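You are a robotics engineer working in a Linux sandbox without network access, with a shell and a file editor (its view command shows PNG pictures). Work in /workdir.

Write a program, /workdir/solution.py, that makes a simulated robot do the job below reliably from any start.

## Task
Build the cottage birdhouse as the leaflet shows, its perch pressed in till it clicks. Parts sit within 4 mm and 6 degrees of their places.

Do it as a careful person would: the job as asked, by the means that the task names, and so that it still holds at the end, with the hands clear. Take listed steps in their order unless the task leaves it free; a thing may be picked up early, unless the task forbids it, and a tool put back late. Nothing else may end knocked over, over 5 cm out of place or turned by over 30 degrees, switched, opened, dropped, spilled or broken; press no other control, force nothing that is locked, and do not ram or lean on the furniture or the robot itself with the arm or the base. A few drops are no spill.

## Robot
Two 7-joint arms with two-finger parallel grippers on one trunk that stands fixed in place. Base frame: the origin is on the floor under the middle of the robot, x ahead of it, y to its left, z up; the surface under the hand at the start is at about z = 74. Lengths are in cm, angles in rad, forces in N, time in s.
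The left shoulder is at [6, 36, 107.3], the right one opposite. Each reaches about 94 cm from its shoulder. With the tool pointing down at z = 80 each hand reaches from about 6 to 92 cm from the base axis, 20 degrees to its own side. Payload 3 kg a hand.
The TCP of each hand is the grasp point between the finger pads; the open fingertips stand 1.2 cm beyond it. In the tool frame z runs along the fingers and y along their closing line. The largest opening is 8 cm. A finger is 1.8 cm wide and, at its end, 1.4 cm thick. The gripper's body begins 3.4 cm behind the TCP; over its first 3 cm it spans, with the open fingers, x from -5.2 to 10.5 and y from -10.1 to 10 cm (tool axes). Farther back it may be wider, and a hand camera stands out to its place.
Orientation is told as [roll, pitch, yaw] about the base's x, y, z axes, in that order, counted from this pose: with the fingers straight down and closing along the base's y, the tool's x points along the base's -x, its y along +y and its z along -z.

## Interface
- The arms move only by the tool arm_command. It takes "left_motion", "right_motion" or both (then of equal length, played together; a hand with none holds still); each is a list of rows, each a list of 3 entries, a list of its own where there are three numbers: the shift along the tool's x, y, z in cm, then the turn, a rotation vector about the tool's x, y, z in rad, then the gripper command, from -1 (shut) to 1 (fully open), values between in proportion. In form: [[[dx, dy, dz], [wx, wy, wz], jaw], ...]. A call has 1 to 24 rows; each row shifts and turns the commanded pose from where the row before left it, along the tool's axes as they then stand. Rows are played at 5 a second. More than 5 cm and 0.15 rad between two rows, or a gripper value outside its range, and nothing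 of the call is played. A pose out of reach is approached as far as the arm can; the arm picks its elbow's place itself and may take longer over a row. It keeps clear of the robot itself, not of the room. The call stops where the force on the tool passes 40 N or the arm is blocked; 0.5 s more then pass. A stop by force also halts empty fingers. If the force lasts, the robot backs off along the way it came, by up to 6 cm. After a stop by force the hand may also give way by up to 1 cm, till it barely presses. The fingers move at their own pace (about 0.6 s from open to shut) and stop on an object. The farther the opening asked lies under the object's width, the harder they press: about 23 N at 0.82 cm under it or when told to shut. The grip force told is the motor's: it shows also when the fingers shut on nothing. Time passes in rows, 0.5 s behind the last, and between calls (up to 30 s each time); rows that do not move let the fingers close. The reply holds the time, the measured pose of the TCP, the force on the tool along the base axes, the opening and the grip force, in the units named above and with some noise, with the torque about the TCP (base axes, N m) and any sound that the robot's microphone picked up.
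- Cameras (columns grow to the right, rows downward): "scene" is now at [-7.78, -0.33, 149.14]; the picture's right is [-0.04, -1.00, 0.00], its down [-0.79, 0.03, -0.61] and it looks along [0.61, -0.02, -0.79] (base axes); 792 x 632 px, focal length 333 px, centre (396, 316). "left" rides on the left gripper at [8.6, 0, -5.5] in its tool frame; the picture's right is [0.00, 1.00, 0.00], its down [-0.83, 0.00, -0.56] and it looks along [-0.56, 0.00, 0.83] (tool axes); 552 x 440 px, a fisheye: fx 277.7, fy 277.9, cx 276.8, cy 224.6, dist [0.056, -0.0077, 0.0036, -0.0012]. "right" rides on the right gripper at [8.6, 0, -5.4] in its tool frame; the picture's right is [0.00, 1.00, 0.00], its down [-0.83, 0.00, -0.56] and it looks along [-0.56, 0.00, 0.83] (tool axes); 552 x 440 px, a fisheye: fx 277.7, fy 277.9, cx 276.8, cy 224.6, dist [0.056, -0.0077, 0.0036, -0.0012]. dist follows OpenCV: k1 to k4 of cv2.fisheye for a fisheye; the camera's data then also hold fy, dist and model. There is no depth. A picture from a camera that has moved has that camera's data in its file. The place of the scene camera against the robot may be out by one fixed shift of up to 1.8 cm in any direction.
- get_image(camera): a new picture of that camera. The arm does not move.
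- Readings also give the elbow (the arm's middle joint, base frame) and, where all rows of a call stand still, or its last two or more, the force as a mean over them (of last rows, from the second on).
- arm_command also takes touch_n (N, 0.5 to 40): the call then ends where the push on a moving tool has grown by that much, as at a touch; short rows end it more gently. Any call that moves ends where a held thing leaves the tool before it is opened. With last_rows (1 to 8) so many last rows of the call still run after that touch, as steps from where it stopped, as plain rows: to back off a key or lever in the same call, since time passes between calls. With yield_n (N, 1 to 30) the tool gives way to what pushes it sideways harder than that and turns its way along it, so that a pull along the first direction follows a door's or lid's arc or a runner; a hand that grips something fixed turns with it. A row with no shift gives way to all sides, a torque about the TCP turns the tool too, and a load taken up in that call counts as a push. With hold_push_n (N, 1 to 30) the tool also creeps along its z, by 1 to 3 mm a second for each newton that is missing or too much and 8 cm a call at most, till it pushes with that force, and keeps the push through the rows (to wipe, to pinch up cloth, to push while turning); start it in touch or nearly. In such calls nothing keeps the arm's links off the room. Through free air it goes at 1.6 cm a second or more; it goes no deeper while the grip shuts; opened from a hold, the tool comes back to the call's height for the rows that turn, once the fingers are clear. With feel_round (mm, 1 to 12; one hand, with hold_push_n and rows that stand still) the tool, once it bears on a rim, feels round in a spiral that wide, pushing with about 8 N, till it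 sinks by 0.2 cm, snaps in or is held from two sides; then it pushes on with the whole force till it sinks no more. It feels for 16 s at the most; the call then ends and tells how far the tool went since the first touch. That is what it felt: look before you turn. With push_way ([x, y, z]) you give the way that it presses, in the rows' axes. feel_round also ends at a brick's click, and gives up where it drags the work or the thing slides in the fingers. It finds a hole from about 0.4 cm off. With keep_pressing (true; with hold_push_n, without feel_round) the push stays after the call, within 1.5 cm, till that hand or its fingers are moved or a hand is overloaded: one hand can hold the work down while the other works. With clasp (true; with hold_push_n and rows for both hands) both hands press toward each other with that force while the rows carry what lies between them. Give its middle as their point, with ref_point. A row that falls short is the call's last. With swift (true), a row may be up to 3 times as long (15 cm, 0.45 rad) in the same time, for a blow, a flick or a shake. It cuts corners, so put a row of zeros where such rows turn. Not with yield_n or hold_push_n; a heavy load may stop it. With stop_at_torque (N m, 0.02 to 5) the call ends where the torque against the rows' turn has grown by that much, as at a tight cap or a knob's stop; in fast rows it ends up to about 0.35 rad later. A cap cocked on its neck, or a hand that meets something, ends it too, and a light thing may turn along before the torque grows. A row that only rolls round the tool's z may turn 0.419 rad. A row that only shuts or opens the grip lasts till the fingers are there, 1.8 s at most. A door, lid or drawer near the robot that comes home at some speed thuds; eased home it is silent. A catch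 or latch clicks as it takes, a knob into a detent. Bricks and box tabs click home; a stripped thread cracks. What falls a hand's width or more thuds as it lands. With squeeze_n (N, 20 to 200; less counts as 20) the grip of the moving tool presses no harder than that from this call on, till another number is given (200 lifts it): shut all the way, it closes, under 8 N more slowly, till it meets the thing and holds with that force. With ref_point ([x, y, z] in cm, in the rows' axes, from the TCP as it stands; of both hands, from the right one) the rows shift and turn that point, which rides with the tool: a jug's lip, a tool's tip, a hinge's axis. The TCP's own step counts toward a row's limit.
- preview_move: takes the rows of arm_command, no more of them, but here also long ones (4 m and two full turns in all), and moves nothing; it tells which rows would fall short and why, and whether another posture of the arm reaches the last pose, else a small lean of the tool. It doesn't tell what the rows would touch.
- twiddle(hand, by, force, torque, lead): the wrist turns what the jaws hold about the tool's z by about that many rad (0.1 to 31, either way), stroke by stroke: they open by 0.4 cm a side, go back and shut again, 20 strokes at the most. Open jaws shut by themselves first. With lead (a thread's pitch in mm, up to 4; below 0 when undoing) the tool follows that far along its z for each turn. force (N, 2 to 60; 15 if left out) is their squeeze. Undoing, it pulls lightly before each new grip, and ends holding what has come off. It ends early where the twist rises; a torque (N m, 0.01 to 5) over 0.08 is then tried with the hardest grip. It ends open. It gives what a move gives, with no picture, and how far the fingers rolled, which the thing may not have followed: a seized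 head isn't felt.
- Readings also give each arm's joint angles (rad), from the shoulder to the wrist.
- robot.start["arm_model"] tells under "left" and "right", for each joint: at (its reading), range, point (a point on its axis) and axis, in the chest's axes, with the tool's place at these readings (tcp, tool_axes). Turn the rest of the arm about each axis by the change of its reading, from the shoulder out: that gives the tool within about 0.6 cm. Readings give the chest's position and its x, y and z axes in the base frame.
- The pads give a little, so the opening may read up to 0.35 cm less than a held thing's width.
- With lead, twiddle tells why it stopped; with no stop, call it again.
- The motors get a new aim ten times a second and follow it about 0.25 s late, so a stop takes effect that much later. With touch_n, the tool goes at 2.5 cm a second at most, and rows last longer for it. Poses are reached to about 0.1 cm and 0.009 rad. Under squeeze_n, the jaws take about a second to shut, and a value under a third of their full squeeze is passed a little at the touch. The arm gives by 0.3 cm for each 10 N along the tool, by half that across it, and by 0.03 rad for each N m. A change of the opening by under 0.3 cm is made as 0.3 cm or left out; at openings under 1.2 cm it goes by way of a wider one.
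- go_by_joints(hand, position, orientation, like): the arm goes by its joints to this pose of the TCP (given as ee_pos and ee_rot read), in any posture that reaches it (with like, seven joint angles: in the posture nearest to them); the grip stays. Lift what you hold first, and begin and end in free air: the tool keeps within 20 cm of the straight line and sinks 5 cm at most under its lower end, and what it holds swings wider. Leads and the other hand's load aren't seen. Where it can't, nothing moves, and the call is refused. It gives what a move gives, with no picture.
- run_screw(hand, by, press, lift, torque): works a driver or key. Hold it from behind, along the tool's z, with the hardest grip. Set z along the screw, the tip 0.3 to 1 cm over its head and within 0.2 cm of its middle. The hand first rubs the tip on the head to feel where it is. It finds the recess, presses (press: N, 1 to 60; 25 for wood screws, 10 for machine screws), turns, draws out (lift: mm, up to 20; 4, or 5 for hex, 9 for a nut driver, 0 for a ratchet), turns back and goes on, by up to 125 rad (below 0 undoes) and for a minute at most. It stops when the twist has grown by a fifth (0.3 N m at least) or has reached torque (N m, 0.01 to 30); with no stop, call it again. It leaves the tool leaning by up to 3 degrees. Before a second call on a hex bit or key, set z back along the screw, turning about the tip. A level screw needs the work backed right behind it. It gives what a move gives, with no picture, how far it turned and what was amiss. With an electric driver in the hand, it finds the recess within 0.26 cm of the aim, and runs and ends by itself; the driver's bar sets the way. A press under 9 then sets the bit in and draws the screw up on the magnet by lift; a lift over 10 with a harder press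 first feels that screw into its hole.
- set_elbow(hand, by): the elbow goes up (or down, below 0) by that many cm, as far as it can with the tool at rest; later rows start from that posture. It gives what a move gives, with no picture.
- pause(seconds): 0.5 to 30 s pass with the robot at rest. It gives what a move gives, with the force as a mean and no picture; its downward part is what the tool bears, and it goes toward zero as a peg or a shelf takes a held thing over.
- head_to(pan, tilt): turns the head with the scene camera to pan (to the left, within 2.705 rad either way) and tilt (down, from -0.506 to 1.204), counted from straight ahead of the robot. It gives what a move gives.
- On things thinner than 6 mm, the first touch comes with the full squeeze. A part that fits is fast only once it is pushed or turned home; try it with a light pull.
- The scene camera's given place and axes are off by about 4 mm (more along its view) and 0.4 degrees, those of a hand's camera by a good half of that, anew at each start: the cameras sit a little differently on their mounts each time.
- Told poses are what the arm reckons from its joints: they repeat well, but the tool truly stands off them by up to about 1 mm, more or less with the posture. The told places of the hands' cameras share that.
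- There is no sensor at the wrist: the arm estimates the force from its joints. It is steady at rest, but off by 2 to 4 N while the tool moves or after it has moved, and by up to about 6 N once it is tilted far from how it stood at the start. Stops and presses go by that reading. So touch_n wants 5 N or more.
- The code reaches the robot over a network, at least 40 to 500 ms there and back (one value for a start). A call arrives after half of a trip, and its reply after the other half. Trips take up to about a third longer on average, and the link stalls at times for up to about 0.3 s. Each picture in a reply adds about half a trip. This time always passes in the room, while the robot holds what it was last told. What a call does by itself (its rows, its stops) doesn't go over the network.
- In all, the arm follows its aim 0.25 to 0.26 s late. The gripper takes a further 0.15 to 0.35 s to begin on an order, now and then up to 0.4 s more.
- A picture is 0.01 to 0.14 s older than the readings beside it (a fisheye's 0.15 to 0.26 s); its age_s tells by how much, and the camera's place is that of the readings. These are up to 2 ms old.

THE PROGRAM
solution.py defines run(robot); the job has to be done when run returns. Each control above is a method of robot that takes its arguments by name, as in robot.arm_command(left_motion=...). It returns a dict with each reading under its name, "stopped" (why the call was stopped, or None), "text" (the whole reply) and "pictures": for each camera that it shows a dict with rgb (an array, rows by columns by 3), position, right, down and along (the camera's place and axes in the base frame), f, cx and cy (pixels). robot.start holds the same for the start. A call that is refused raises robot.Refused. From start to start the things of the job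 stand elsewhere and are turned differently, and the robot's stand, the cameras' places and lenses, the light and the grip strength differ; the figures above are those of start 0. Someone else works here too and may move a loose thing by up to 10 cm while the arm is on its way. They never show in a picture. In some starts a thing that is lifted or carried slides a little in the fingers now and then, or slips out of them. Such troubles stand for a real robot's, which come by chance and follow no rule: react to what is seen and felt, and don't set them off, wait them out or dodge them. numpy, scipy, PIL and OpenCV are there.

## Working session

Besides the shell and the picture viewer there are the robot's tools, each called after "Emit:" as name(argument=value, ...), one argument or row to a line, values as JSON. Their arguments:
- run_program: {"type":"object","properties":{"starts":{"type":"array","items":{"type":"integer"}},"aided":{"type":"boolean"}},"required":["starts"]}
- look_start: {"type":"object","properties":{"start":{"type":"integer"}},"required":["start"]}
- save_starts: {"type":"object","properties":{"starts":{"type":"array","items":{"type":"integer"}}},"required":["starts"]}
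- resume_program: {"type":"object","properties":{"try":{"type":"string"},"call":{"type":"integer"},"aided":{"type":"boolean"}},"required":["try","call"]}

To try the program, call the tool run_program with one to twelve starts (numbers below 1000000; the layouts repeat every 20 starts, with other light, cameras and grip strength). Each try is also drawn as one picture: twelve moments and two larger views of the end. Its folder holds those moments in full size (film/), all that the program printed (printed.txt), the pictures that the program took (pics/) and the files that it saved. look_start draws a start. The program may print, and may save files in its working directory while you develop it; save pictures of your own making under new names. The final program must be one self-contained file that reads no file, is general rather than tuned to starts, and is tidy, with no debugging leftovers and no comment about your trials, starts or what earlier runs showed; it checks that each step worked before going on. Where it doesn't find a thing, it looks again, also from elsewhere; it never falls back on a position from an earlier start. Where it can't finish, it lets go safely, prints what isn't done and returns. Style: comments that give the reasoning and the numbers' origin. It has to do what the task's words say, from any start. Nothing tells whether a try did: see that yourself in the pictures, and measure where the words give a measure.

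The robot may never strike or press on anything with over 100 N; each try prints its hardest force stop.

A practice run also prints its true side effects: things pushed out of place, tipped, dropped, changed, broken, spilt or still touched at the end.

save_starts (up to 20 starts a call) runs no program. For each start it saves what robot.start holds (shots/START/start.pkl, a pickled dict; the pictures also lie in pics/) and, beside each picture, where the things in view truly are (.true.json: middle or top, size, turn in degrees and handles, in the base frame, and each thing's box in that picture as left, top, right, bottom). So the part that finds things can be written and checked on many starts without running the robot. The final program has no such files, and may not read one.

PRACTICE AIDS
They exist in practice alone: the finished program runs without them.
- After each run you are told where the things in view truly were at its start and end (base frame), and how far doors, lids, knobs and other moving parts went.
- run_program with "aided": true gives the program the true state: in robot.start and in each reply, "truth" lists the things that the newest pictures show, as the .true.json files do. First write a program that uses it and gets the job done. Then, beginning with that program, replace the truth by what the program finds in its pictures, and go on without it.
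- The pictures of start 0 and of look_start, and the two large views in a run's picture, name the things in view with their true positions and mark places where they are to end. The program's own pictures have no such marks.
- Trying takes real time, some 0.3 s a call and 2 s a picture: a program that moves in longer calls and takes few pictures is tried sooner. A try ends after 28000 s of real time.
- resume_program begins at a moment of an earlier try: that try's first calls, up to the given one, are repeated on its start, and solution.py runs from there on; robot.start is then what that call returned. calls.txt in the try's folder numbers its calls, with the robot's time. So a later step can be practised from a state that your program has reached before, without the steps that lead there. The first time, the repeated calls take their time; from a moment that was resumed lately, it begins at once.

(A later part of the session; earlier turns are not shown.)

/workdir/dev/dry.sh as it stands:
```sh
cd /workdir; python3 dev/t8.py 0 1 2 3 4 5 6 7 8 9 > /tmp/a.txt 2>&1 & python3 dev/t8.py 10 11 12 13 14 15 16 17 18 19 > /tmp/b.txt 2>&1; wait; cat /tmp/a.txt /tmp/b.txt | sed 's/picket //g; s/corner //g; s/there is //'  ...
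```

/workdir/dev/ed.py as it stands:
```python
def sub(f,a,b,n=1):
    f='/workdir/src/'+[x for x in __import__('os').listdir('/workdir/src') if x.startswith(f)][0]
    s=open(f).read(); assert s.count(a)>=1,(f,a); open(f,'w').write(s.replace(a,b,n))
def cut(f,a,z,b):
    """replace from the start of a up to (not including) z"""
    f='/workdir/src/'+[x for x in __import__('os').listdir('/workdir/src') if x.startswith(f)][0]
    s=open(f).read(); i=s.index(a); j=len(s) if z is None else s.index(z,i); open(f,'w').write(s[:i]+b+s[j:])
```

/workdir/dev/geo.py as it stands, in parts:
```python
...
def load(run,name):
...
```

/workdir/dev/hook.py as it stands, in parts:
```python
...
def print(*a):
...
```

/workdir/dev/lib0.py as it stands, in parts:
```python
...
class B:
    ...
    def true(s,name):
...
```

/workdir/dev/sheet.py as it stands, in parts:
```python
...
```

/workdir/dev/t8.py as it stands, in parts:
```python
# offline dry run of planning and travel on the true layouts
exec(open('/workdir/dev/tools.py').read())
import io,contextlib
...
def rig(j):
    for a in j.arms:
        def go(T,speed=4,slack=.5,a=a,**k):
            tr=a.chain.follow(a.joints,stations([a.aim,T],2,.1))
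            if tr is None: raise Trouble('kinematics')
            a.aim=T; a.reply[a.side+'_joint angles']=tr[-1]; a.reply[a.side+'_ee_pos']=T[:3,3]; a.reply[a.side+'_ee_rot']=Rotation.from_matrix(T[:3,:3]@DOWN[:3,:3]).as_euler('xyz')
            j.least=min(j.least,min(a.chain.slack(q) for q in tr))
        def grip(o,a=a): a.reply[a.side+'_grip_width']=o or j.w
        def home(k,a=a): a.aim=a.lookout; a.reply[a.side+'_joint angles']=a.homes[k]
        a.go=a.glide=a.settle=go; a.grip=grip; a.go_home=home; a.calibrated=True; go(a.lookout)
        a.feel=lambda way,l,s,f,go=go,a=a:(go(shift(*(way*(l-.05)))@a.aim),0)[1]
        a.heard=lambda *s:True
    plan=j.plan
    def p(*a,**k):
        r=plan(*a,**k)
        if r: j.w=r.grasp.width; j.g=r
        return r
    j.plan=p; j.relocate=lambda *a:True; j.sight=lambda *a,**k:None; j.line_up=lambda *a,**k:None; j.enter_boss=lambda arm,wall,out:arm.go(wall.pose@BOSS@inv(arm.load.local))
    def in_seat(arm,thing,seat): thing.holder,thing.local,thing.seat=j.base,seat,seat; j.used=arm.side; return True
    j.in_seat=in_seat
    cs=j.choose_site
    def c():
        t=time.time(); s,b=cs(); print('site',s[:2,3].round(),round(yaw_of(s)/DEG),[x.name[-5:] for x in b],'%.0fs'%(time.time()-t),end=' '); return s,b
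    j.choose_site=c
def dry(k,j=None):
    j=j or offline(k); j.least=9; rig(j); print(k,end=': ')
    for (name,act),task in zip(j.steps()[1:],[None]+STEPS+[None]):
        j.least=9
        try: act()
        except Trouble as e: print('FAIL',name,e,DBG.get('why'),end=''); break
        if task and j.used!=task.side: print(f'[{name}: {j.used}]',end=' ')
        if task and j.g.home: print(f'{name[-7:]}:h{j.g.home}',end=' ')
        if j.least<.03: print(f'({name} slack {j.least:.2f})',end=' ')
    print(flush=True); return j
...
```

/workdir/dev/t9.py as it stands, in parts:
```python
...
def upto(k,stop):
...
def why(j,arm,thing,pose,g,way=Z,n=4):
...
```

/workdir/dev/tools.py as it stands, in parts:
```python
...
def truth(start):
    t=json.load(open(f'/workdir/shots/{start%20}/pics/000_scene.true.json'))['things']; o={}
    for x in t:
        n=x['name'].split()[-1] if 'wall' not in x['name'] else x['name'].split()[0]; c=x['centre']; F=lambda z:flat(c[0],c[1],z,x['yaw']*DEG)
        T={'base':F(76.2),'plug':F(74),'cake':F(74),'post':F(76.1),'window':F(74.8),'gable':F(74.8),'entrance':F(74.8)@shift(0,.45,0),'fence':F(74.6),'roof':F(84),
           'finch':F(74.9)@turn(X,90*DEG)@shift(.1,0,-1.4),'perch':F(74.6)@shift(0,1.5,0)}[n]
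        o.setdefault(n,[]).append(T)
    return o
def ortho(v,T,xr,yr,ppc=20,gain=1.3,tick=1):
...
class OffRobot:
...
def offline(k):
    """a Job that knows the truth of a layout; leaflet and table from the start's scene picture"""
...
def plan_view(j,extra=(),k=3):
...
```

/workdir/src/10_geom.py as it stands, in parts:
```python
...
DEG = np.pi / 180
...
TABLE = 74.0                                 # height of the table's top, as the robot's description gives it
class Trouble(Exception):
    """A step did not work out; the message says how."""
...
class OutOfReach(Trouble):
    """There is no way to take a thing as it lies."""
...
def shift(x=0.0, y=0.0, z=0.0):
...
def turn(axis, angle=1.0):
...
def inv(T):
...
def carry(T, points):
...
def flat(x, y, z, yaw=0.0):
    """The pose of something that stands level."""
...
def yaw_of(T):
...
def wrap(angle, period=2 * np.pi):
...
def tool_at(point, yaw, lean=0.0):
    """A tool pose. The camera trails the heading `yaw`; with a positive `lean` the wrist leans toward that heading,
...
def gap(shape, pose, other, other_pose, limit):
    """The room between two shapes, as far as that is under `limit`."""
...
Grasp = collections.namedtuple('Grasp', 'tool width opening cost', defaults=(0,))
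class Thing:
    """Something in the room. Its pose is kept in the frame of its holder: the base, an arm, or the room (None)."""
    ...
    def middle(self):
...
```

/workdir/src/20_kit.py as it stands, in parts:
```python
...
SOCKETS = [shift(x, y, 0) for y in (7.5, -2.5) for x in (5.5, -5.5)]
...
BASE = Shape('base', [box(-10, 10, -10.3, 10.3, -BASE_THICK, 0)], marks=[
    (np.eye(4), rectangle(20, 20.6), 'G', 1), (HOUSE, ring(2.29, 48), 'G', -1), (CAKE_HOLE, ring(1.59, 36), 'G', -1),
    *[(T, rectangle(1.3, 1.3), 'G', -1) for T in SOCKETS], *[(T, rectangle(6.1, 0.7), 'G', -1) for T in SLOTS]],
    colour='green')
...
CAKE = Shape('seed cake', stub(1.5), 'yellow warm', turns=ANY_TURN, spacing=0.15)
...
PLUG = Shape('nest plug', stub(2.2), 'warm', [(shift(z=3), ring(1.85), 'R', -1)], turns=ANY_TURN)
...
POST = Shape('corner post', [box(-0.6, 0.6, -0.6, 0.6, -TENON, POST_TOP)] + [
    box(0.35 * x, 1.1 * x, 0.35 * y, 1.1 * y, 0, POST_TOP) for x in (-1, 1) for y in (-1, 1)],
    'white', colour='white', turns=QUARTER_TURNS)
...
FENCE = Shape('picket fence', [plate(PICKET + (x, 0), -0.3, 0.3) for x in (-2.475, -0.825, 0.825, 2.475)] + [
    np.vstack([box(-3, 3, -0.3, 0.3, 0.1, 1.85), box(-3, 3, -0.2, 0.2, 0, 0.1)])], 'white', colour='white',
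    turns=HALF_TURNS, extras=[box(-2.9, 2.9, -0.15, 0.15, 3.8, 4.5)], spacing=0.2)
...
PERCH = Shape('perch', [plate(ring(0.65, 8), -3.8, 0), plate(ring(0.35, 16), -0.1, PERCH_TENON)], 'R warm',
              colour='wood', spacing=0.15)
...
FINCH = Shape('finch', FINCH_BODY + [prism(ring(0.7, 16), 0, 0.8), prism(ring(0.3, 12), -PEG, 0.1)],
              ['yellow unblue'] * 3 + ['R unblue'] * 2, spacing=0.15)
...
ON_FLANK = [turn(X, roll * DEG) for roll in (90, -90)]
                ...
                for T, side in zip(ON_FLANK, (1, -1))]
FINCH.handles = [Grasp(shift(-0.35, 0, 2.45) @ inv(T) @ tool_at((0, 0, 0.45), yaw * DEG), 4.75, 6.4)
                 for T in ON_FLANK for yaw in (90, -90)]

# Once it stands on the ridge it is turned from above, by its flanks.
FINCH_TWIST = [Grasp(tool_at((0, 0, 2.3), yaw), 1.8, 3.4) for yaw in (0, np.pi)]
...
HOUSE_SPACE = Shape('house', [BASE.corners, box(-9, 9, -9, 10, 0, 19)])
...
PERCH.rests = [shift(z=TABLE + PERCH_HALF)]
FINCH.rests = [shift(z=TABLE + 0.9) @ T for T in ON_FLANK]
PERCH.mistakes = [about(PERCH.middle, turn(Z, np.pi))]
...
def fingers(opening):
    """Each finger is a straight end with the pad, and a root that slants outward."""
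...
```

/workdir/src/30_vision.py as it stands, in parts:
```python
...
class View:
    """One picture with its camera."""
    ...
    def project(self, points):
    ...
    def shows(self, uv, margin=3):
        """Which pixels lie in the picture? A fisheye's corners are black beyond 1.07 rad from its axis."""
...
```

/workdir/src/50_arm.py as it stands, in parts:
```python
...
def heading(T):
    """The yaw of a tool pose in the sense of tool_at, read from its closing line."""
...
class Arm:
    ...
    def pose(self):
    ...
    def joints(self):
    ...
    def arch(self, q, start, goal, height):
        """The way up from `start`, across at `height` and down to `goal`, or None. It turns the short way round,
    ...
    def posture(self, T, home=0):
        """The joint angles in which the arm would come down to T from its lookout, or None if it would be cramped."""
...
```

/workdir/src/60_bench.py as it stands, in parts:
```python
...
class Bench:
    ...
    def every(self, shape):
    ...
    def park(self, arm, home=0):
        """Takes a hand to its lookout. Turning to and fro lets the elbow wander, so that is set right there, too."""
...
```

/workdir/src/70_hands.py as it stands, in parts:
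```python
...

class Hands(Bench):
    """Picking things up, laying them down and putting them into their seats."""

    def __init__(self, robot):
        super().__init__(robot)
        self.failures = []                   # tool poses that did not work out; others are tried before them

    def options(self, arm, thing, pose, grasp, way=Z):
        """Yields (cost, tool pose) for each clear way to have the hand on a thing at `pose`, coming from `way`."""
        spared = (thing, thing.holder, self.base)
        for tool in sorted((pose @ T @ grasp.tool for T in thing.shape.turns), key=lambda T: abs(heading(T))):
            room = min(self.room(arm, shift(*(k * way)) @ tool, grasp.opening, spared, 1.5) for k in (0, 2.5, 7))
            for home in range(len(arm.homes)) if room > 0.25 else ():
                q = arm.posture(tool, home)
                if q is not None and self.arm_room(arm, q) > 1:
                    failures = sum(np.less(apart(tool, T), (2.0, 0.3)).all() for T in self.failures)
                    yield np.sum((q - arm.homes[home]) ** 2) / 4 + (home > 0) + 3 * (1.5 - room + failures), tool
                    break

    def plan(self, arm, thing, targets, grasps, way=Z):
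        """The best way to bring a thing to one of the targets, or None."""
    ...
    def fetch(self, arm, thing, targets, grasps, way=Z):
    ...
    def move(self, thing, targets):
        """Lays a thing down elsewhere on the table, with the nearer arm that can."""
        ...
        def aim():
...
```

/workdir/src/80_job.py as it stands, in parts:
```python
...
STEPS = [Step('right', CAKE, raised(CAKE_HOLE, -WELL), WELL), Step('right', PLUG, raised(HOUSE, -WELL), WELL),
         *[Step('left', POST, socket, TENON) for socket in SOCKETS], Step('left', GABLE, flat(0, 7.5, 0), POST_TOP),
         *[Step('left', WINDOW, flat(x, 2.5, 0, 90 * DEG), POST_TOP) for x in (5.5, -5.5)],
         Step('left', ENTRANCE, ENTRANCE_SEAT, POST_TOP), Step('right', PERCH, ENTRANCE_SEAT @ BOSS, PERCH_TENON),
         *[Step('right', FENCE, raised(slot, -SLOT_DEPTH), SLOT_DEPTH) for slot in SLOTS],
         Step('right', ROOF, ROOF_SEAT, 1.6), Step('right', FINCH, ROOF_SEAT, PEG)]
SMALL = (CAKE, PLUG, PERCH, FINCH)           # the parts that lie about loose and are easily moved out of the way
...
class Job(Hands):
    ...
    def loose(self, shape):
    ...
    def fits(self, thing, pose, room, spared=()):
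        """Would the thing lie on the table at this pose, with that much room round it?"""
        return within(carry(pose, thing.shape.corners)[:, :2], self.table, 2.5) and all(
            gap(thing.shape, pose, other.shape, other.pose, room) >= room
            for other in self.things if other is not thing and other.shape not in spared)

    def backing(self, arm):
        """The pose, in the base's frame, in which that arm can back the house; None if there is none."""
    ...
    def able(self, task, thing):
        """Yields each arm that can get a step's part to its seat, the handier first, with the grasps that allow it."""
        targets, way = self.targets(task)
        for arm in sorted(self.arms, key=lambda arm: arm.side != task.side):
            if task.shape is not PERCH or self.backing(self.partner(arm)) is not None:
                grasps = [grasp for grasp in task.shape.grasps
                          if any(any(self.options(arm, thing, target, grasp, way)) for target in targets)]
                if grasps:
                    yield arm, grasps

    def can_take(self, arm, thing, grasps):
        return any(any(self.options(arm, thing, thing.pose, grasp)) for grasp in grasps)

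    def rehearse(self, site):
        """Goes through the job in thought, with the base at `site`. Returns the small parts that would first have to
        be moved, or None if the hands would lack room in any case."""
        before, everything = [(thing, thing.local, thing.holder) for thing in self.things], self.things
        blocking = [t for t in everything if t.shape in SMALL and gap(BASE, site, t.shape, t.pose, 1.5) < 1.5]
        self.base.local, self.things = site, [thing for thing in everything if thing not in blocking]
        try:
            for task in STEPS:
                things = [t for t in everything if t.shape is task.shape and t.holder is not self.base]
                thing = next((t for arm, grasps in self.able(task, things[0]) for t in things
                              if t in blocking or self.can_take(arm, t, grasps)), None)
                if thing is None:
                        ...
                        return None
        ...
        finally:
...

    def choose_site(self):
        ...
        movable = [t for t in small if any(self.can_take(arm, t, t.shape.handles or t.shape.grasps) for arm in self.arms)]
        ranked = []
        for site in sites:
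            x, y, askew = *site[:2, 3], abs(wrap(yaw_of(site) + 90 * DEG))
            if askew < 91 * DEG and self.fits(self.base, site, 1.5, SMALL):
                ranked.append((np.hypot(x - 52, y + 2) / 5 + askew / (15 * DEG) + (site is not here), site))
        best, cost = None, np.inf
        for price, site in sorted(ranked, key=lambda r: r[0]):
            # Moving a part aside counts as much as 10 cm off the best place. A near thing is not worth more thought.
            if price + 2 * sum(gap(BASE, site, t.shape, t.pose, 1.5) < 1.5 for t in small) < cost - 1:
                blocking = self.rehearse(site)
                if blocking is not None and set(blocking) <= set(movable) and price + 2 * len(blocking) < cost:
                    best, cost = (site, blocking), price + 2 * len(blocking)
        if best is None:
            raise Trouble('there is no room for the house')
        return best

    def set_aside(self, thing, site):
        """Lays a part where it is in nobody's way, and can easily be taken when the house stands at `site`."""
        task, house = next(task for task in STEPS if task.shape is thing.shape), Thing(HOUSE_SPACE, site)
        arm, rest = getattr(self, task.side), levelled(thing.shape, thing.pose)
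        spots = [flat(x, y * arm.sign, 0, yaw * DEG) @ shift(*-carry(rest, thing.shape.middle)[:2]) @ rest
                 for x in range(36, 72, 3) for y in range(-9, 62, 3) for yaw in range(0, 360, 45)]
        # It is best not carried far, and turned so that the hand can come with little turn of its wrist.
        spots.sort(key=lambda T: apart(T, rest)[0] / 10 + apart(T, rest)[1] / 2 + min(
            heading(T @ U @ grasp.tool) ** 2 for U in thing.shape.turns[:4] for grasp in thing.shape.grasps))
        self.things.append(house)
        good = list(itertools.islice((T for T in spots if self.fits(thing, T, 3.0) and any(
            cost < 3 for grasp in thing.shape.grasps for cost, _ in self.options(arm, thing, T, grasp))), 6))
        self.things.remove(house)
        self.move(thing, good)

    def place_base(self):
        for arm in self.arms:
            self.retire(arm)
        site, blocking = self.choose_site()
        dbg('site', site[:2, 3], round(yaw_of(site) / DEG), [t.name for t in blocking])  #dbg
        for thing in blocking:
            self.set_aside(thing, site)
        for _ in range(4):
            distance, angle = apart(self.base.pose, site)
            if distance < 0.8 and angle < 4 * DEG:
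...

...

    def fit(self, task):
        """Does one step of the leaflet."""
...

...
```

```bash
cd /workdir && cat > /tmp/q.py <<'E'
exec(open('/workdir/dev/t9.py').read())
j=offline(10); j.least=9; rig(j)
print([(t.name[:8],t.pose[:2,3].round()) for t in j.things if t.holder is None])
p=j.every(PERCH)[0]
for t in j.things:
    if t.shape in SMALL: print(t.name,[j.can_take(a,t,t.shape.handles or t.shape.grasps) for a in j.arms])
here=j.base.local
n=0
for x in range(44,68,2):
  s=''
  for y in range(12,-25,-2):
    site=flat(x,y,76.2,-90*DEG)
    if not j.fits(j.base,site,1.5,SMALL): s+=' .'; continue
    DBG['why']=None
    r=j.rehearse(site); s+=' '+(str(len(r)) if r is not None else DBG['why'][0].split()[-1][0].upper() if DBG['why'][1] else DBG['why'][0].split()[-1][0])
  print(x,s)
j=offline(17); j.least=9; rig(j)
for t in j.every(POST): why(j,j.left,t,t.pose,POST.grasps[0])
E
python3 /tmp/q.py
```

```text
[('base', array([66., -2.])), ('roof', array([ 63., -29.])), ('rack of ', array([53., 21.])), ('rack of ', array([47., 36.])), ('rack of ', array([ 43., -31.])), ('seed cak', array([ 43., -47.])), ('finch', array([ 47., -44.])), ('nest plu', array([ 61., -52.])), ('perch', array([ 41., -17.])), ('leaflet', array([83., -4.]))]
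seed cake [False, True]
finch [False, False]
nest plug [False, True]
perch [True, True]
44  . . . . . . . . . . . . . . . . . . .
46  . . . . . 1 1 1 1 2 2 2 . . . . . . .
48  . . . . . 1 1 1 1 2 2 . . . . . . . .
50  . . . . . 1 1 1 1 2 2 . . . . . . . .
52  . . . . . 1 1 1 1 2 . . . . . . . . .
54  . . . . . 1 1 1 1 2 . . . . . . . . .
56  . . . . . 1 1 1 1 1 . . . . . . . . .
58  . . . . . 1 1 1 1 1 . . . . . . . . .
60  . . . . . W 1 1 1 1 . . . . . . . . .
62  . . . . . 1 p 1 1 1 . . . . . . . . .
64  . . . . . p p p p 1 . . . . . . . . .
66  . . . . . p p p p . . . . . . . . . .
   left [47. 25. 85.] h -100 room 0.74 1.50 1.50 0.39/3.0 0.39/3.0 0.48/3.0 0.40/3.0 0.50/3.0
   left [47. 25. 85.] h -10 room 1.50 1.50 1.50 0.39/3.0 0.43/3.0 0.41/3.0 0.47/3.0 0.46/3.0
   left [47. 25. 85.] h 80 room 0.74 1.50 1.50 0.38/3.0 0.49/3.0 0.26/3.0 0.51/3.0 0.17/3.0
   left [47. 25. 85.] h 170 room 1.50 1.50 1.50 0.39/3.0 0.39/3.0 0.49/3.0 0.39/3.0 0.37/3.0
   left [53. 24. 85.] h -100 room 0.74 1.50 1.50 0.58/3.0 0.59/3.0 0.66/3.0 0.60/3.0 0.65/3.0
   left [53. 24. 85.] h -10 room 1.50 1.50 1.50 0.58/3.0 0.61/3.0 0.52/3.0 0.65/3.0 0.64/3.0
   left [53. 24. 85.] h 80 room 0.74 1.50 1.50 0.37/3.0 0.66/3.0 0.49/3.0 0.62/3.0 0.01/3.0
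   left [53. 24. 85.] h 170 room 1.50 1.50 1.50 0.52/3.0 0.52/3.0 0.61/3.0 0.53/3.0 0.39/3.0
   left [59. 23. 85.] h -100 room 0.74 1.50 1.50 0.75/3.0 0.75/3.0 0.65/3.0 0.57/3.0 0.63/3.0
   left [59. 23. 85.] h -10 room 1.20 1.50 1.50 0.78/3.0 0.63/3.0 0.43/3.0 0.84/3.0 0.60/3.0
   left [59. 23. 85.] h 80 room 0.74 1.50 1.50 0.40/3.0 0.79/3.0 0.75/3.0 0.62/3.0 -0.00/3.0
   left [59. 23. 85.] h 170 room 1.20 1.50 1.50 0.57/3.0 0.65/3.0 0.60/3.0 0.65/3.0 0.40/3.0
   left [64. 22. 85.] h -100 room 0.74 1.50 1.50 0.87/3.0 0.42/3.0 0.51/3.0 0.49/3.0 0.59/3.0
   left [64. 22. 85.] h -10 room 1.50 1.50 1.50 0.91/3.0 0.57/3.0 0.34/3.0 0.75/3.0 0.47/3.0
   left [64. 22. 85.] h 80 room 0.74 1.50 1.50 0.43/3.0 0.80/3.0 0.06/3.0 0.61/3.0 0.01/3.0
   left [64. 22. 85.] h 170 room 1.50 1.50 1.50 0.61/3.0 0.76/3.0 0.57/3.0 0.22/3.0 0.39/3.0
```

```bash
cd /workdir && cat > /tmp/q.py <<'E'
exec(open('/workdir/dev/t9.py').read())
j=offline(10); j.least=9; rig(j)
f=j.every(FINCH)[0]
for g in FINCH.handles+FINCH.grasps: why(j,j.right,f,f.pose,g)
print([(t.name,round(gap(FINCH,f.pose,t.shape,t.pose,9),2)) for t in j.things if gap(FINCH,f.pose,t.shape,t.pose,9)<9])
im=plan_view(j,[(fingers(6.4),f.pose@FINCH.handles[0].tool,(0,0,255))],k=12)[700:1050,1200:1700]
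j.things=[t for t in j.things if t.shape not in (CAKE,FENCE,PLUG)]
for g in FINCH.handles+FINCH.grasps: why(j,j.right,f,f.pose,g)
v=View(j.robot.start['pictures']['scene']); u=v.project(f.middle).astype(int)
c=cv2.resize(v.rgb[u[1]-35:u[1]+35,u[0]-50:u[0]+50,::-1].astype('uint8'),None,fx=5,fy=5,interpolation=cv2.INTER_CUBIC)
cv2.imwrite('view/a.png',np.hstack([im,c]))
print([(x['name'],x['centre'],x['size'],x['yaw']) for x in json.load(open('shots/10/pics/000_scene.true.json'))['things'] if 'finch' in x['name'] or 'fence' in x['name']])
E
python3 /tmp/q.py
```

```text
   right [ 45. -44.  75.] h 12 room -1.03 0.17 1.50 0.31/3.0 0.23/3.0 0.38/3.0 0.36/3.0 0.42/3.0
   right [ 45. -44.  75.] h -167 room -1.03 0.17 1.50 None 0.23/3.0 0.40/3.0 0.27/3.0 0.33/3.0
   right [ 45. -44.  74.] h 13 room -25.55 -23.05 -18.55 None -0.13/-26.1 None -0.14/-26.1 None
   right [ 45. -44.  74.] h -167 room -25.55 -23.05 -18.55 -0.11/-26.1 None None None None
   right [ 45. -44.  76.] h -167 room -1.09 0.39 1.50 0.28/3.0 0.25/3.0 -0.15/3.0 0.20/3.0 -0.01/3.0
   right [ 45. -44.  74.] h 13 room -21.60 -19.10 -14.60 None -0.06/-17.6 None -0.04/-17.4 None
[('rack of the fences', np.float64(-0.35)), ('picket fence', np.float64(7.35)), ('picket fence', np.float64(7.35)), ('seed cake', np.float64(-0.18)), ('finch', np.float64(-0.21))]
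   right [ 45. -44.  75.] h 12 room -1.03 0.45 1.50 0.31/3.0 0.23/3.0 0.38/3.0 0.36/3.0 0.42/3.0
   right [ 45. -44.  75.] h -167 room -1.03 0.45 1.50 None 0.23/3.0 0.40/3.0 0.27/3.0 0.33/3.0
   right [ 45. -44.  74.] h 13 room -25.55 -23.05 -18.55 None -0.13/-26.1 None -0.14/-26.1 None
   right [ 45. -44.  74.] h -167 room -25.55 -23.05 -18.55 -0.11/-26.1 None None None None
   right [ 45. -44.  76.] h -167 room -1.09 0.42 1.50 0.28/3.0 0.25/3.0 -0.15/3.0 0.20/3.0 -0.01/3.0
   right [ 45. -44.  74.] h 13 room -21.60 -19.10 -14.60 None -0.06/-17.6 None -0.04/-17.4 None
[('picket fence', [40.2, -31.1, 77.4], [6.0, 0.6, 5.7], -88.0), ('picket fence', [45.4, -30.9, 77.4], [6.0, 0.6, 5.7], -88.0), ('carved finch', [46.1, -43.9, 75.8], [4.8, 1.8, 5.4], -77.0)]
```

View /workdir/view/a.png

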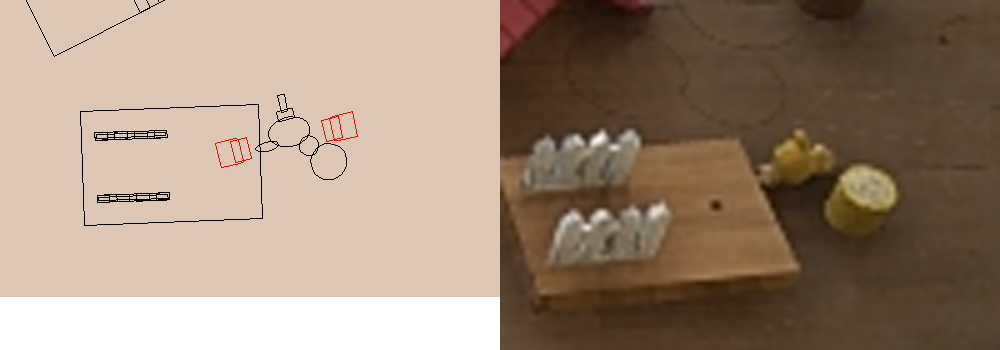

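```bash
cd /workdir && cat > /tmp/q.py <<'E'
exec(open('/workdir/dev/tools.py').read())
ims=[]
for k in range(20):
    t=[x for x in json.load(open(f'shots/{k}/pics/000_scene.true.json'))['things'] if 'finch' in x['name']][0]
    print(k,t['centre'],t['yaw'],{a:b for a,b in t.items() if a not in('name','centre','yaw','size','box')})
    r=OffRobot(k); best=None
    for n in ('scene','right'):
        v=View(r.start['pictures'][n]); c=np.array(t['centre']); d=np.linalg.norm(v.pose[:3,3]-c)/v.focal[0]
        if v.shows(v.project(c),10) and (best is None or d<best[0]): best=d,v
    ims.append(ortho(best[1],flat(*c[:2],75,t['yaw']*DEG),(-6,6),(-6,6),ppc=15,tick=0)); cv2.putText(ims[-1],str(k),(5,15),0,.5,(0,255,255),1)
cv2.imwrite('view/a.png',np.vstack([np.hstack(ims[i:i+5]) for i in range(0,20,5)]))
E
python3 /tmp/q.py
```

```text
0 [43.6, -6.1, 74.9] 55.0 {'tilt': 90, 'foot_top_z': [74.0, 75.8]}
1 [30.8, -8.8, 74.9] 115.0 {'tilt': 90, 'foot_top_z': [74.0, 75.8]}
2 [36.6, -52.6, 74.9] 40.0 {'tilt': 90, 'foot_top_z': [74.0, 75.8]}
3 [43.9, -3.1, 74.9] -100.0 {'tilt': 90, 'foot_top_z': [74.0, 75.8]}
4 [54.4, -27.3, 74.9] 137.0 {'tilt': 90, 'foot_top_z': [74.0, 75.8]}
5 [54.2, -49.9, 74.9] 82.0 {'tilt': 90, 'foot_top_z': [74.0, 75.8]}
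6 [53.6, -28.5, 74.9] 58.0 {'tilt': 90, 'foot_top_z': [74.0, 75.8]}
7 [51.3, -5.9, 74.9] -119.0 {'tilt': 90, 'foot_top_z': [74.0, 75.8]}
8 [40.8, -2.7, 74.9] 51.0 {'tilt': 90, 'foot_top_z': [74.0, 75.8]}
9 [79.1, -47.7, 74.9] -31.0 {'tilt': 90, 'foot_top_z': [74.0, 75.8]}
10 [46.1, -43.9, 75.8] -77.0 {'tilt': 63, 'foot_top_z': [72.4, 79.1]}
11 [31.3, -50.9, 74.9] -28.0 {'tilt': 90, 'foot_top_z': [74.0, 75.8]}
12 [56.3, -12.3, 74.9] -118.0 {'tilt': 90, 'foot_top_z': [74.0, 75.8]}
13 [44.5, -11.8, 74.9] -177.0 {'tilt': 90, 'foot_top_z': [74.0, 75.8]}
14 [71.1, -24.1, 74.9] -169.0 {'tilt': 90, 'foot_top_z': [74.0, 75.8]}
15 [47.1, 7.5, 74.9] 59.0 {'tilt': 90, 'foot_top_z': [74.0, 75.8]}
16 [55.5, -53.2, 74.9] 142.0 {'tilt': 90, 'foot_top_z': [74.0, 75.8]}
17 [34.2, -33.2, 74.9] 75.0 {'tilt': 90, 'foot_top_z': [74.0, 75.8]}
18 [31.9, -35.9, 74.9] -101.0 {'tilt': 90, 'foot_top_z': [74.0, 75.8]}
19 [61.3, -23.4, 74.9] 3.0 {'tilt': 90, 'foot_top_z': [74.0, 75.8]}
```

View /workdir/view/a.png

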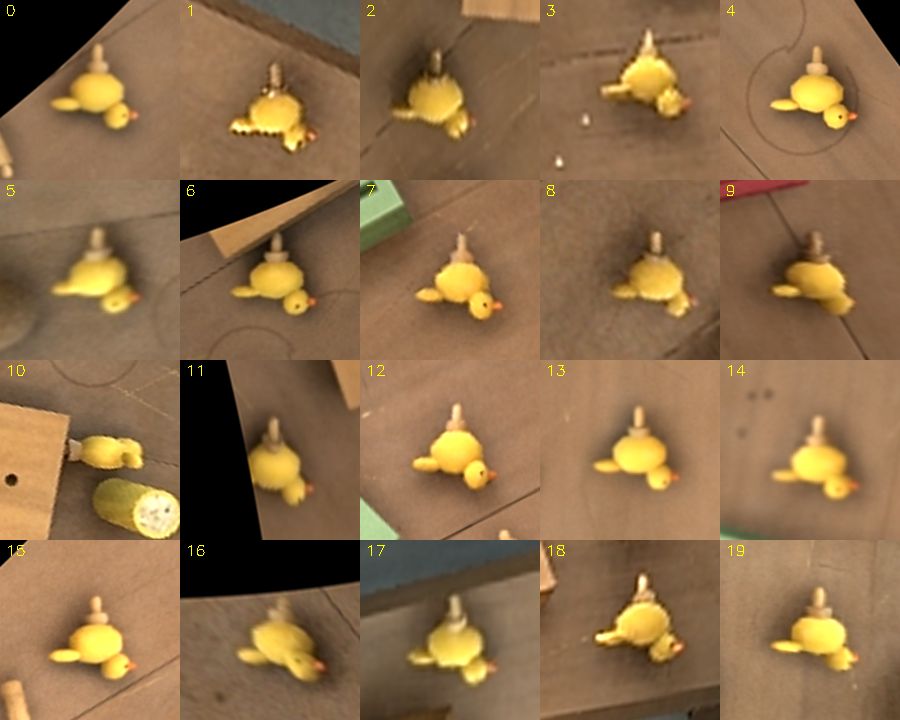

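```bash
cd /workdir && cat > /tmp/q.py <<'E'
exec(open('/workdir/dev/t9.py').read())
j=offline(17); j.least=9; rig(j)
print([(t.name[:8],t.pose[:2,3].round()) for t in j.things if t.holder is None])
for x in range(44,68,4):
  s=''
  for y in range(0,-25,-2):
    site=flat(x,y,76.2,-90*DEG)
    if not j.fits(j.base,site,1.5,SMALL): s+=' .'; continue
    DBG['why']=None
    r=j.rehearse(site); s+=' '+(str(len(r)) if r is not None else DBG['why'][0].split()[-1][:2].upper() if DBG['why'][1] else DBG['why'][0].split()[-1][:2])
  print(x,s)
j.base.local=flat(52,-16,76.2,-90*DEG)
p=j.every(POST)[0]
for S in SOCKETS: why(j,j.left,p,j.base.pose@S,POST.grasps[0])
j=upto(14,'perch'); p=j.every(PERCH)[0]; print(p.pose[:3,3],yaw_of(p.pose)/DEG)
for a in j.arms:
    why(j,a,p,p.pose,PERCH.grasps[0]); why(j,a,p,j.base.pose@STEPS[10].seat,PERCH.grasps[0],-j.base.pose[:3,1]); print(j.backing(a) is not None)
E
python3 /tmp/q.py
```

```text
[('base', array([ 64., -24.])), ('roof', array([ 68., -49.])), ('rack of ', array([49.,  6.])), ('rack of ', array([56., 24.])), ('rack of ', array([ 44., -39.])), ('seed cak', array([ 36., -53.])), ('finch', array([ 33., -33.])), ('nest plu', array([ 56., -66.])), ('perch', array([ 49., -22.])), ('leaflet', array([ 81., -19.]))]
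44  . . . . . . . . . . . . .
48  . . . . . . . 2 2 2 2 FE .
52  . . . . . . . 2 2 2 2 2 .
56  . . . . . . . 2 2 2 2 2 .
60  . . . . . . 2 2 2 2 2 PO .
64  . . . . . . 1 1 1 PO PO PO PO
   left [ 60. -22.  85.] h -90 room 1.50 1.50 1.50 0.27/3.0 0.25/3.0 None 0.24/3.0 None
   left [ 60. -22.  85.] h 0 room 1.50 1.50 1.50 0.27/3.0 0.23/3.0 None 0.22/3.0 None
   left [ 60. -22.  85.] h 90 room 1.50 1.50 1.50 -0.08/3.0 -0.01/3.0 -0.06/3.0 0.01/3.0 None
   left [ 60. -22.  85.] h 180 room 1.50 1.50 1.50 0.26/3.0 0.16/3.0 None 0.25/3.0 None
   left [ 60. -10.  85.] h -90 room 1.50 1.50 1.50 0.85/3.0 0.39/3.0 None 0.53/3.0 None
   left [ 60. -10.  85.] h 0 room 1.50 1.50 1.50 0.86/3.0 0.63/3.0 None 0.58/3.0 None
   left [ 60. -10.  85.] h 90 room 1.50 1.50 1.50 None 0.28/3.0 0.19/3.0 0.33/3.0 -0.15/3.0
   left [ 60. -10.  85.] h 180 room 1.50 1.50 1.50 0.85/3.0 0.22/3.0 None 0.29/3.0 None
   left [ 50. -22.  85.] h -90 room 1.50 1.50 1.50 0.78/3.0 0.45/3.0 None 0.60/3.0 None
   left [ 50. -22.  85.] h 0 room 1.50 1.50 1.50 0.79/3.0 0.62/3.0 0.75/3.0 0.50/3.0 None
   left [ 50. -22.  85.] h 90 room 1.50 1.50 1.50 0.05/3.0 0.29/3.0 -0.10/3.0 0.11/3.0 None
   left [ 50. -22.  85.] h 180 room 1.50 1.50 1.50 0.78/3.0 0.24/3.0 None 0.33/3.0 None
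   left [ 50. -10.  85.] h -90 room 1.50 1.50 1.50 0.80/3.0 0.50/3.0 None 0.65/3.0 None
   left [ 50. -10.  85.] h 0 room 1.50 1.50 1.50 0.80/3.0 0.77/3.0 0.80/3.0 0.62/3.0 None
   left [ 50. -10.  85.] h 90 room 1.50 1.50 1.50 -0.13/3.0 0.31/3.0 0.01/3.0 0.35/3.0 0.12/3.0
   left [ 50. -10.  85.] h 180 room 1.50 1.50 1.50 0.74/3.0 0.34/3.0 None 0.39/3.0 -0.07/3.0
site [52. -6.] -90 ['perch', 'finch'] 8s [ 61.834 -23.056  74.6  ] 51.00000000000001
   left [ 64. -25.  76.] h -38 room -0.15 1.44 1.50 None None None None None
   left [46. -6. 83.] h 180 room 0.70 1.50 1.50 0.73/3.0 0.53/3.0 None 0.50/3.0 -0.12/3.0
True
   right [ 64. -25.  76.] h -38 room -0.15 1.44 1.50 0.78/3.0 0.28/3.0 0.28/3.0 0.33/3.0 0.34/3.0
   right [46. -6. 83.] h 180 room 0.70 1.50 1.50 0.48/3.0 0.17/3.0 0.10/3.0 0.20/3.0 0.29/3.0
True
```

```bash
cd /workdir && cat > /tmp/q.py <<'E'
exec(open('/workdir/dev/t9.py').read())
j=upto(14,'perch'); p=j.every(PERCH)[0]
print([(t.name[:8],t.pose[:2,3].round()) for t in j.things if t.holder is None])
mv=j.move
def m(t,T): print('move',t.name,[(U[:2,3].round(),round(yaw_of(U)/DEG)) for U in T]); mv(t,T); print('now',t.pose[:2,3])
j.move=m
try: j.fit(STEPS[10])
except Trouble as e: print(e)
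for a in j.arms: why(j,a,p,p.pose,PERCH.grasps[0])
a=j.right; pick=p.pose@PERCH.grasps[0].tool; place=j.base.pose@STEPS[10].seat@PERCH.grasps[0].tool
for h in range(5):
    q=a.posture(pick,h)
    if q is not None:
        ar=a.arch(q,pick,place,place[2,3]+8); print(h,q.round(2),ar and (ar.slack,ar.joints.round(2),len(ar.path)))
print(a.chain.range.T)
E
python3 /tmp/q.py
```

```text
site [52. -6.] -90 ['perch', 'finch'] 8s [('base', array([52., -6.])), ('roof', array([ 78., -50.])), ('rack of ', array([63., 15.])), ('rack of ', array([53., 30.])), ('rack of ', array([ 57., -40.])), ('finch', array([ 68., -29.])), ('perch', array([ 62., -23.])), ('leaflet', array([85., -3.]))]
move perch [(array([ 62., -24.]), 96), (array([ 62., -21.]), 96), (array([ 59., -20.]), 51), (array([ 65., -20.]), 51), (array([ 56., -23.]), 51), (array([ 56., -20.]), 51)]
now [ 55.834 -23.056]
there is no way to take the perch
   left [ 58. -25.  76.] h -38 room -2.39 -2.77 -3.03 None None None None None
   right [ 58. -25.  76.] h -38 room 0.77 1.06 1.50 0.93/3.0 0.40/3.0 0.39/3.0 0.48/3.0 0.47/3.0
0 [0.01 0.8  0.05 1.76 0.49 1.25 0.42] (np.float64(0.5199933748565111), array([ 0.33,  0.31,  0.36,  2.45, -2.03,  0.61, -0.59]), 3)
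1 [-2.46 -1.01  2.4   1.7   1.04  1.59  0.13] (np.float64(0.4899586945630765), array([-1.63, -0.44,  2.33,  2.39, -2.04,  0.27, -0.31]), 3)
2 [ 2.47 -1.06 -2.34  1.78 -0.21  1.18  0.87] (np.float64(0.053295717436525614), array([ 2.59, -0.8 , -1.92,  2.52, -2.17,  1.11, -0.89]), 3)
3 [-2.39 -1.08  2.29  1.69  1.12  1.66  0.1 ] (np.float64(0.5140034836936169), array([-1.48, -0.54,  2.18,  2.36, -2.09,  0.17, -0.19]), 3)
4 [ 2.39 -1.14 -2.24  1.77 -0.33  1.2   0.96] (np.float64(0.09813680793587931), array([ 2.53, -0.91, -1.88,  2.53, -2.21,  1.2 , -0.95]), 3)
[[-2.862 -1.728 -2.862  0.105 -2.862 -0.576 -3.648]
 [ 2.862  1.728  2.862  3.037  2.862  3.124  2.077]]
```

```bash
cd /workdir && python3 - <<'E'
exec(open('dev/ed.py').read())
cut('20_','FINCH.handles =','# Once it stands','''# Just to move it, it may also be held from peg to back, or by its flanks if it has come to rest on breast and peg.
ON_BREAST = turn(Y, 63 * DEG)
FINCH.handles = [Grasp(shift(*point) @ inv(T) @ tool_at((0, 0, 0.45), (yaw + half) * DEG), width, width + 1.6, cost)
                 for half in (0, 180) for point, turns, yaw, width, cost in (
                     ((-0.35, 0, 2.45), ON_FLANK, 90, 4.75, 0), ((-0.1, 0, 1.4), ON_FLANK, 0, 5.4, 2),
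                     ((-0.2, 0, 2.1), [ON_BREAST], 0, 1.8, 0)) for T in turns]
''')
sub('20_','''FINCH.rests = [shift(z=TABLE + 0.9) @ T for T in ON_FLANK]''','''FINCH.rests = [shift(z=TABLE + 0.9) @ T for T in ON_FLANK] + [shift(z=TABLE + 1.1) @ ON_BREAST]''')
sub('70_','''        for tool in sorted((pose @ T @ grasp.tool for T in thing.shape.turns), key=lambda T: abs(heading(T))):
''','''        for tool in sorted(from_above(thing.shape, pose, grasp), key=lambda T: abs(heading(T))):
''')
sub('70_','''

class Hands(Bench):''','''

def from_above(shape, pose, grasp):
    """The tool poses for a grasp of a shape at `pose`, as far as they lean by less than 70 degrees."""
    return [tool for tool in (pose @ T @ grasp.tool for T in shape.turns) if tool[2, 2] < -0.34]


class Hands(Bench):''')
cut('80_','        ranked = []','    def place_base','''        ranked = []
        for site in sites:
            x, y, askew = *site[:2, 3], abs(wrap(yaw_of(site) + 90 * DEG))
            if askew < 91 * DEG and self.fits(self.base, site, 1.5, SMALL):
                ranked.append((((x - 52) / 5) ** 2 + abs(y + 2) / 5 + askew / (15 * DEG) + (site is not here), site))
        best, cost = None, np.inf
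        for price, site in sorted(ranked, key=lambda r: r[0]):
            # Moving a part aside counts as much as 10 cm off the best place. A near thing is not worth more thought.
            under = [t for t in small if gap(BASE, site, t.shape, t.pose, 1.5) < 1.5]
            if price + 2 * len(under) < cost - 1 and set(under) <= set(movable):
                blocking = self.rehearse(site, under)
                if blocking is not None and price + 2 * len(blocking) < cost:
                    best, cost = (site, [thing for thing in blocking if thing in movable]), price + 2 * len(blocking)
        if best is None:
            raise Trouble('there is no room for the house')
        return best

    def spots(self, thing, rest, site):
        """Yields poses in which a part would rest in nobody's way, and be easy to take with the house at `site`."""
        shape, arm = thing.shape, getattr(self, next(task.side for task in STEPS if task.shape is thing.shape))
        grasps = [g for g in shape.grasps if from_above(shape, rest, g)] or shape.handles
        headings = np.array([heading(tool) for grasp in grasps for tool in from_above(shape, rest, grasp)])
        centred, now = shift(*-carry(rest, shape.middle)[:2]) @ rest, yaw_of(thing.pose @ inv(rest))
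        # It is best not carried far, and turned so that the hand can come with little turn of its wrist.
        places = sorted(itertools.product(range(36, 72, 3), np.arange(-9, 62, 3) * arm.sign, np.arange(8) * 45 * DEG),
                        key=lambda p: np.hypot(*(p[:2] - thing.middle[:2])) / 10 + abs(wrap(p[2] - now)) / 2 +
                        min(wrap(headings + p[2]) ** 2))
        house, others = Thing(HOUSE_SPACE, site), [t for t in self.things if t.holder is None and t.shape not in SMALL]
        for x, y, yaw in places:
            pose = flat(x, y, 0, yaw) @ centred
            self.things.append(house)
            good = self.fits(thing, pose, 3.0) and self.fits(thing, pose, 8.0, others + [house]) and any(
                cost < 3 for grasp in grasps for cost, _ in self.options(arm, thing, pose, grasp))
            self.things.remove(house)
            if good:
                yield pose

    def set_aside(self, thing, site):
        """Lays a part down elsewhere, on the best of its sides that it can be tipped onto."""
        shape = thing.shape
        for rest in shape.rests:
            if any(from_above(shape, rest, g) for g in shape.handles or shape.grasps if from_above(shape, thing.pose, g)):
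                try:
                    return self.move(thing, list(itertools.islice(self.spots(thing, rest, site), 8)))
                except OutOfReach:
                    continue
        raise OutOfReach(f'there is no way to move the {thing.name}')

''')
sub('80_','''            for other in self.things if other is not thing and other.shape not in spared)''','''            for other in self.things if other is not thing and other not in spared and other.holder not in spared)''')
sub('80_','self.fits(self.base, site, 1.5, SMALL)','self.fits(self.base, site, 1.5, small)')
sub('80_','''    def rehearse(self, site):
        """Goes through the job in thought, with the base at `site`. Returns the small parts that would first have to
        be moved, or None if the hands would lack room in any case."""
        before, everything = [(thing, thing.local, thing.holder) for thing in self.things], self.things
        blocking = [t for t in everything if t.shape in SMALL and gap(BASE, site, t.shape, t.pose, 1.5) < 1.5]
''','''    def rehearse(self, site, under):
        """Goes through the job in thought, with the base at `site` and the parts that lie `under` it gone. Returns
        the small parts that would have to be moved, or None if the hands would lack room in any case."""
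        before, everything = [(thing, thing.local, thing.holder) for thing in self.things], self.things
        blocking = list(under)
''')
cut('80_','''        for arm in self.arms:
            self.park(arm)
        targets, way = self.targets(task)''','    def fit(self','''        targets, way = self.targets(task)
        for attempt in range(3):
            for arm in self.arms:
                self.park(arm)
            things = self.loose(task.shape)
            for arm, grasps in self.able(task, things[0]):
                for thing in things:
                    if self.plan(arm, thing, targets, grasps, way):
                        self.fetch(arm, thing, targets, grasps, way)
                        return arm
            if attempt == 2 or things[0].holder:
                raise OutOfReach(f'there is no way to take the {task.shape.name}')
            self.set_aside(things[0], self.base.pose)

''')
s=open('dev/tools.py').read()
s=s.replace("""        o.setdefault(n,[]).append(T)""","""        if n=='finch' and x['tilt']<80: T=F(c[2])@turn(Y,x['tilt']*DEG)@shift(.1,0,-1.4)
        o.setdefault(n,[]).append(T)""")
open('dev/tools.py','w').write(s)
s=open('dev/t8.py').read()
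s=s.replace("""j.plan=p; j.relocate=lambda *a:True;""","""j.plan=p
    def reloc(arm,t):
        if t.shape is FINCH and t.holder is None and abs(t.pose[2,1])<.5 and t.origin: t.local=flat(*t.pose[:2,3],0,1.)@FINCH.rests[0]
        return True
    j.relocate=reloc;""")
s=s.replace("        if task and j.g.home: print(f'{name[-7:]}:h{j.g.home}',end=' ')\n","")
open('dev/t8.py','w').write(s)
E
time bash dev/dry.sh
```

```text
0: site [52.  0.] -90 ['finch'] 2s 
1: site [52. -4.] -90 ['finch'] 5s [perch: left] 
2: site [52. -4.] -90 [] 2s (perch slack -0.00) 
3: site [ 54. -10.] -90 ['finch'] 2s 
4: site [52. -2.] -90 ['perch'] 2s 
5: site [52. -2.] -90 ['perch'] 4s 
6: site [52. -2.] -90 ['perch'] 2s 
7: site [54. -2.] -90 ['finch', 'perch'] 2s 
8: site [54. -2.] -90 ['finch'] 3s [perch: left] 
9: site [52. -2.] -90 ['perch'] 2s 
10: site [52. -2.] -90 [] 5s 
11: site [52. -4.] -90 [] 2s 
12: site [52.  2.] -90 ['finch'] 4s 
13: site [52. -2.] -90 ['finch', 'perch'] 2s 
14: site [52. -6.] -90 ['perch', 'finch'] 5s FAIL finch kinematics None
15: site [52. -2.] -90 ['finch', 'perch'] 2s 
16: site [52. -2.] -90 ['perch'] 5s 
17: site [ 52. -14.] -90 ['perch', 'finch'] 6s FAIL base no way to move the finch ('window wall', True)
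18: site [52. -2.] -90 ['perch'] 3s [finch: left] 
19: site [52. -2.] -90 [] 2s 
real	1m27.577s
user	2m42.992s
sys	0m0.244s
```

```bash
cd /workdir && cat > /tmp/q.py <<'E'
exec(open('/workdir/dev/t9.py').read())
import traceback
j=upto(14,'finch'); p=j.every(FINCH)[0]
print([(t.name[:8],t.pose[:2,3].round()) for t in j.things if t.holder is None])
try: j.fit(STEPS[-1])
except Trouble as e: print(traceback.format_exc()[-900:]); a=j.right; print(j.g.home,j.g.pick[:3,3],heading(j.g.pick)/DEG,j.g.place[:3,3],heading(j.g.place)/DEG,[(a.aim[:3,3],a.joints) for a in j.arms])
j=offline(17); j.least=9; rig(j); p=j.every(FINCH)[0]
mv=j.move
def m(t,T): print('move',t.name,[(U[:2,3].round(),round(yaw_of(U)/DEG)) for U in T]); mv(t,T); print('now',t.pose[:2,3])
j.move=m
try: j.place_base()
except Trouble as e: print(e)
for g in FINCH.handles:
    if from_above(FINCH,p.pose,g): why(j,j.right,p,p.pose,g)
E
python3 /tmp/q.py
```

```text
site [52. -6.] -90 ['perch', 'finch'] 5s [('base', array([52., -6.])), ('rack of ', array([63., 15.])), ('rack of ', array([53., 30.])), ('rack of ', array([ 57., -40.])), ('finch', array([ 65., -30.])), ('leaflet', array([85., -3.]))]
Traceback (most recent call last):
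  File "/tmp/q.py", line 5, in <module>
    try: j.fit(STEPS[-1])
         ~~~~~^^^^^^^^^^^
  File "/workdir/src/80_job.py", line 188, in fit
    self.insert(arm, seat, task.depth, hosts)
    ~~~~~~~~~~~^^^^^^^^^^^^^^^^^^^^^^^^^^^^^^
  File "/workdir/src/70_hands.py", line 184, in insert
    arm.settle(raised(aim(), depth + 0.4) @ inv(thing.local))
    ~~~~~~~~~~^^^^^^^^^^^^^^^^^^^^^^^^^^^^^^^^^^^^^^^^^^^^^^^
  File "<string>", line 11, in go
m.Trouble: kinematics

0 [ 67.221 -29.911  75.6  ] -7.769598876118894e-16 [54.069 -6.653 97.7  ] 29.99999999999998 [(array([ 49.,  40., 110.]), array([-0.05 , -0.129, -0.027,  2.096, -0.032,  1.557, -0.07 ])), (array([ 54.069,  -6.653, 101.5  ]), array([ 0.235,  0.074,  0.139,  2.236, -2.063, -0.112,  1.952]))]
site [ 52. -14.] -90 ['perch', 'finch'] 6s move perch [(array([68., -8.]), 45), (array([68., -5.]), 45), (array([68., -2.]), 45), (array([68.,  1.]), 45), (array([ 46., -59.]), -45)]
now [67.939 -7.939]
move finch []
there is no way to move the finch
   right [ 35. -34.  75.] h 165 room 1.02 1.50 1.50 -0.01/3.0 -0.01/3.0 0.12/3.0 -0.00/3.0 0.12/3.0
   right [ 34. -33.  75.] h 75 room -1.21 0.45 1.50 -0.04/3.0 -0.01/3.0 0.08/3.0 0.01/3.0 0.09/3.0
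   right [ 35. -34.  75.] h -15 room 0.92 1.50 1.50 -0.02/3.0 0.07/3.0 None 0.10/3.0 0.09/3.0
   right [ 34. -33.  75.] h -105 room -1.21 0.45 1.50 -0.08/3.0 0.09/3.0 0.09/3.0 0.09/3.0 0.09/3.0
```

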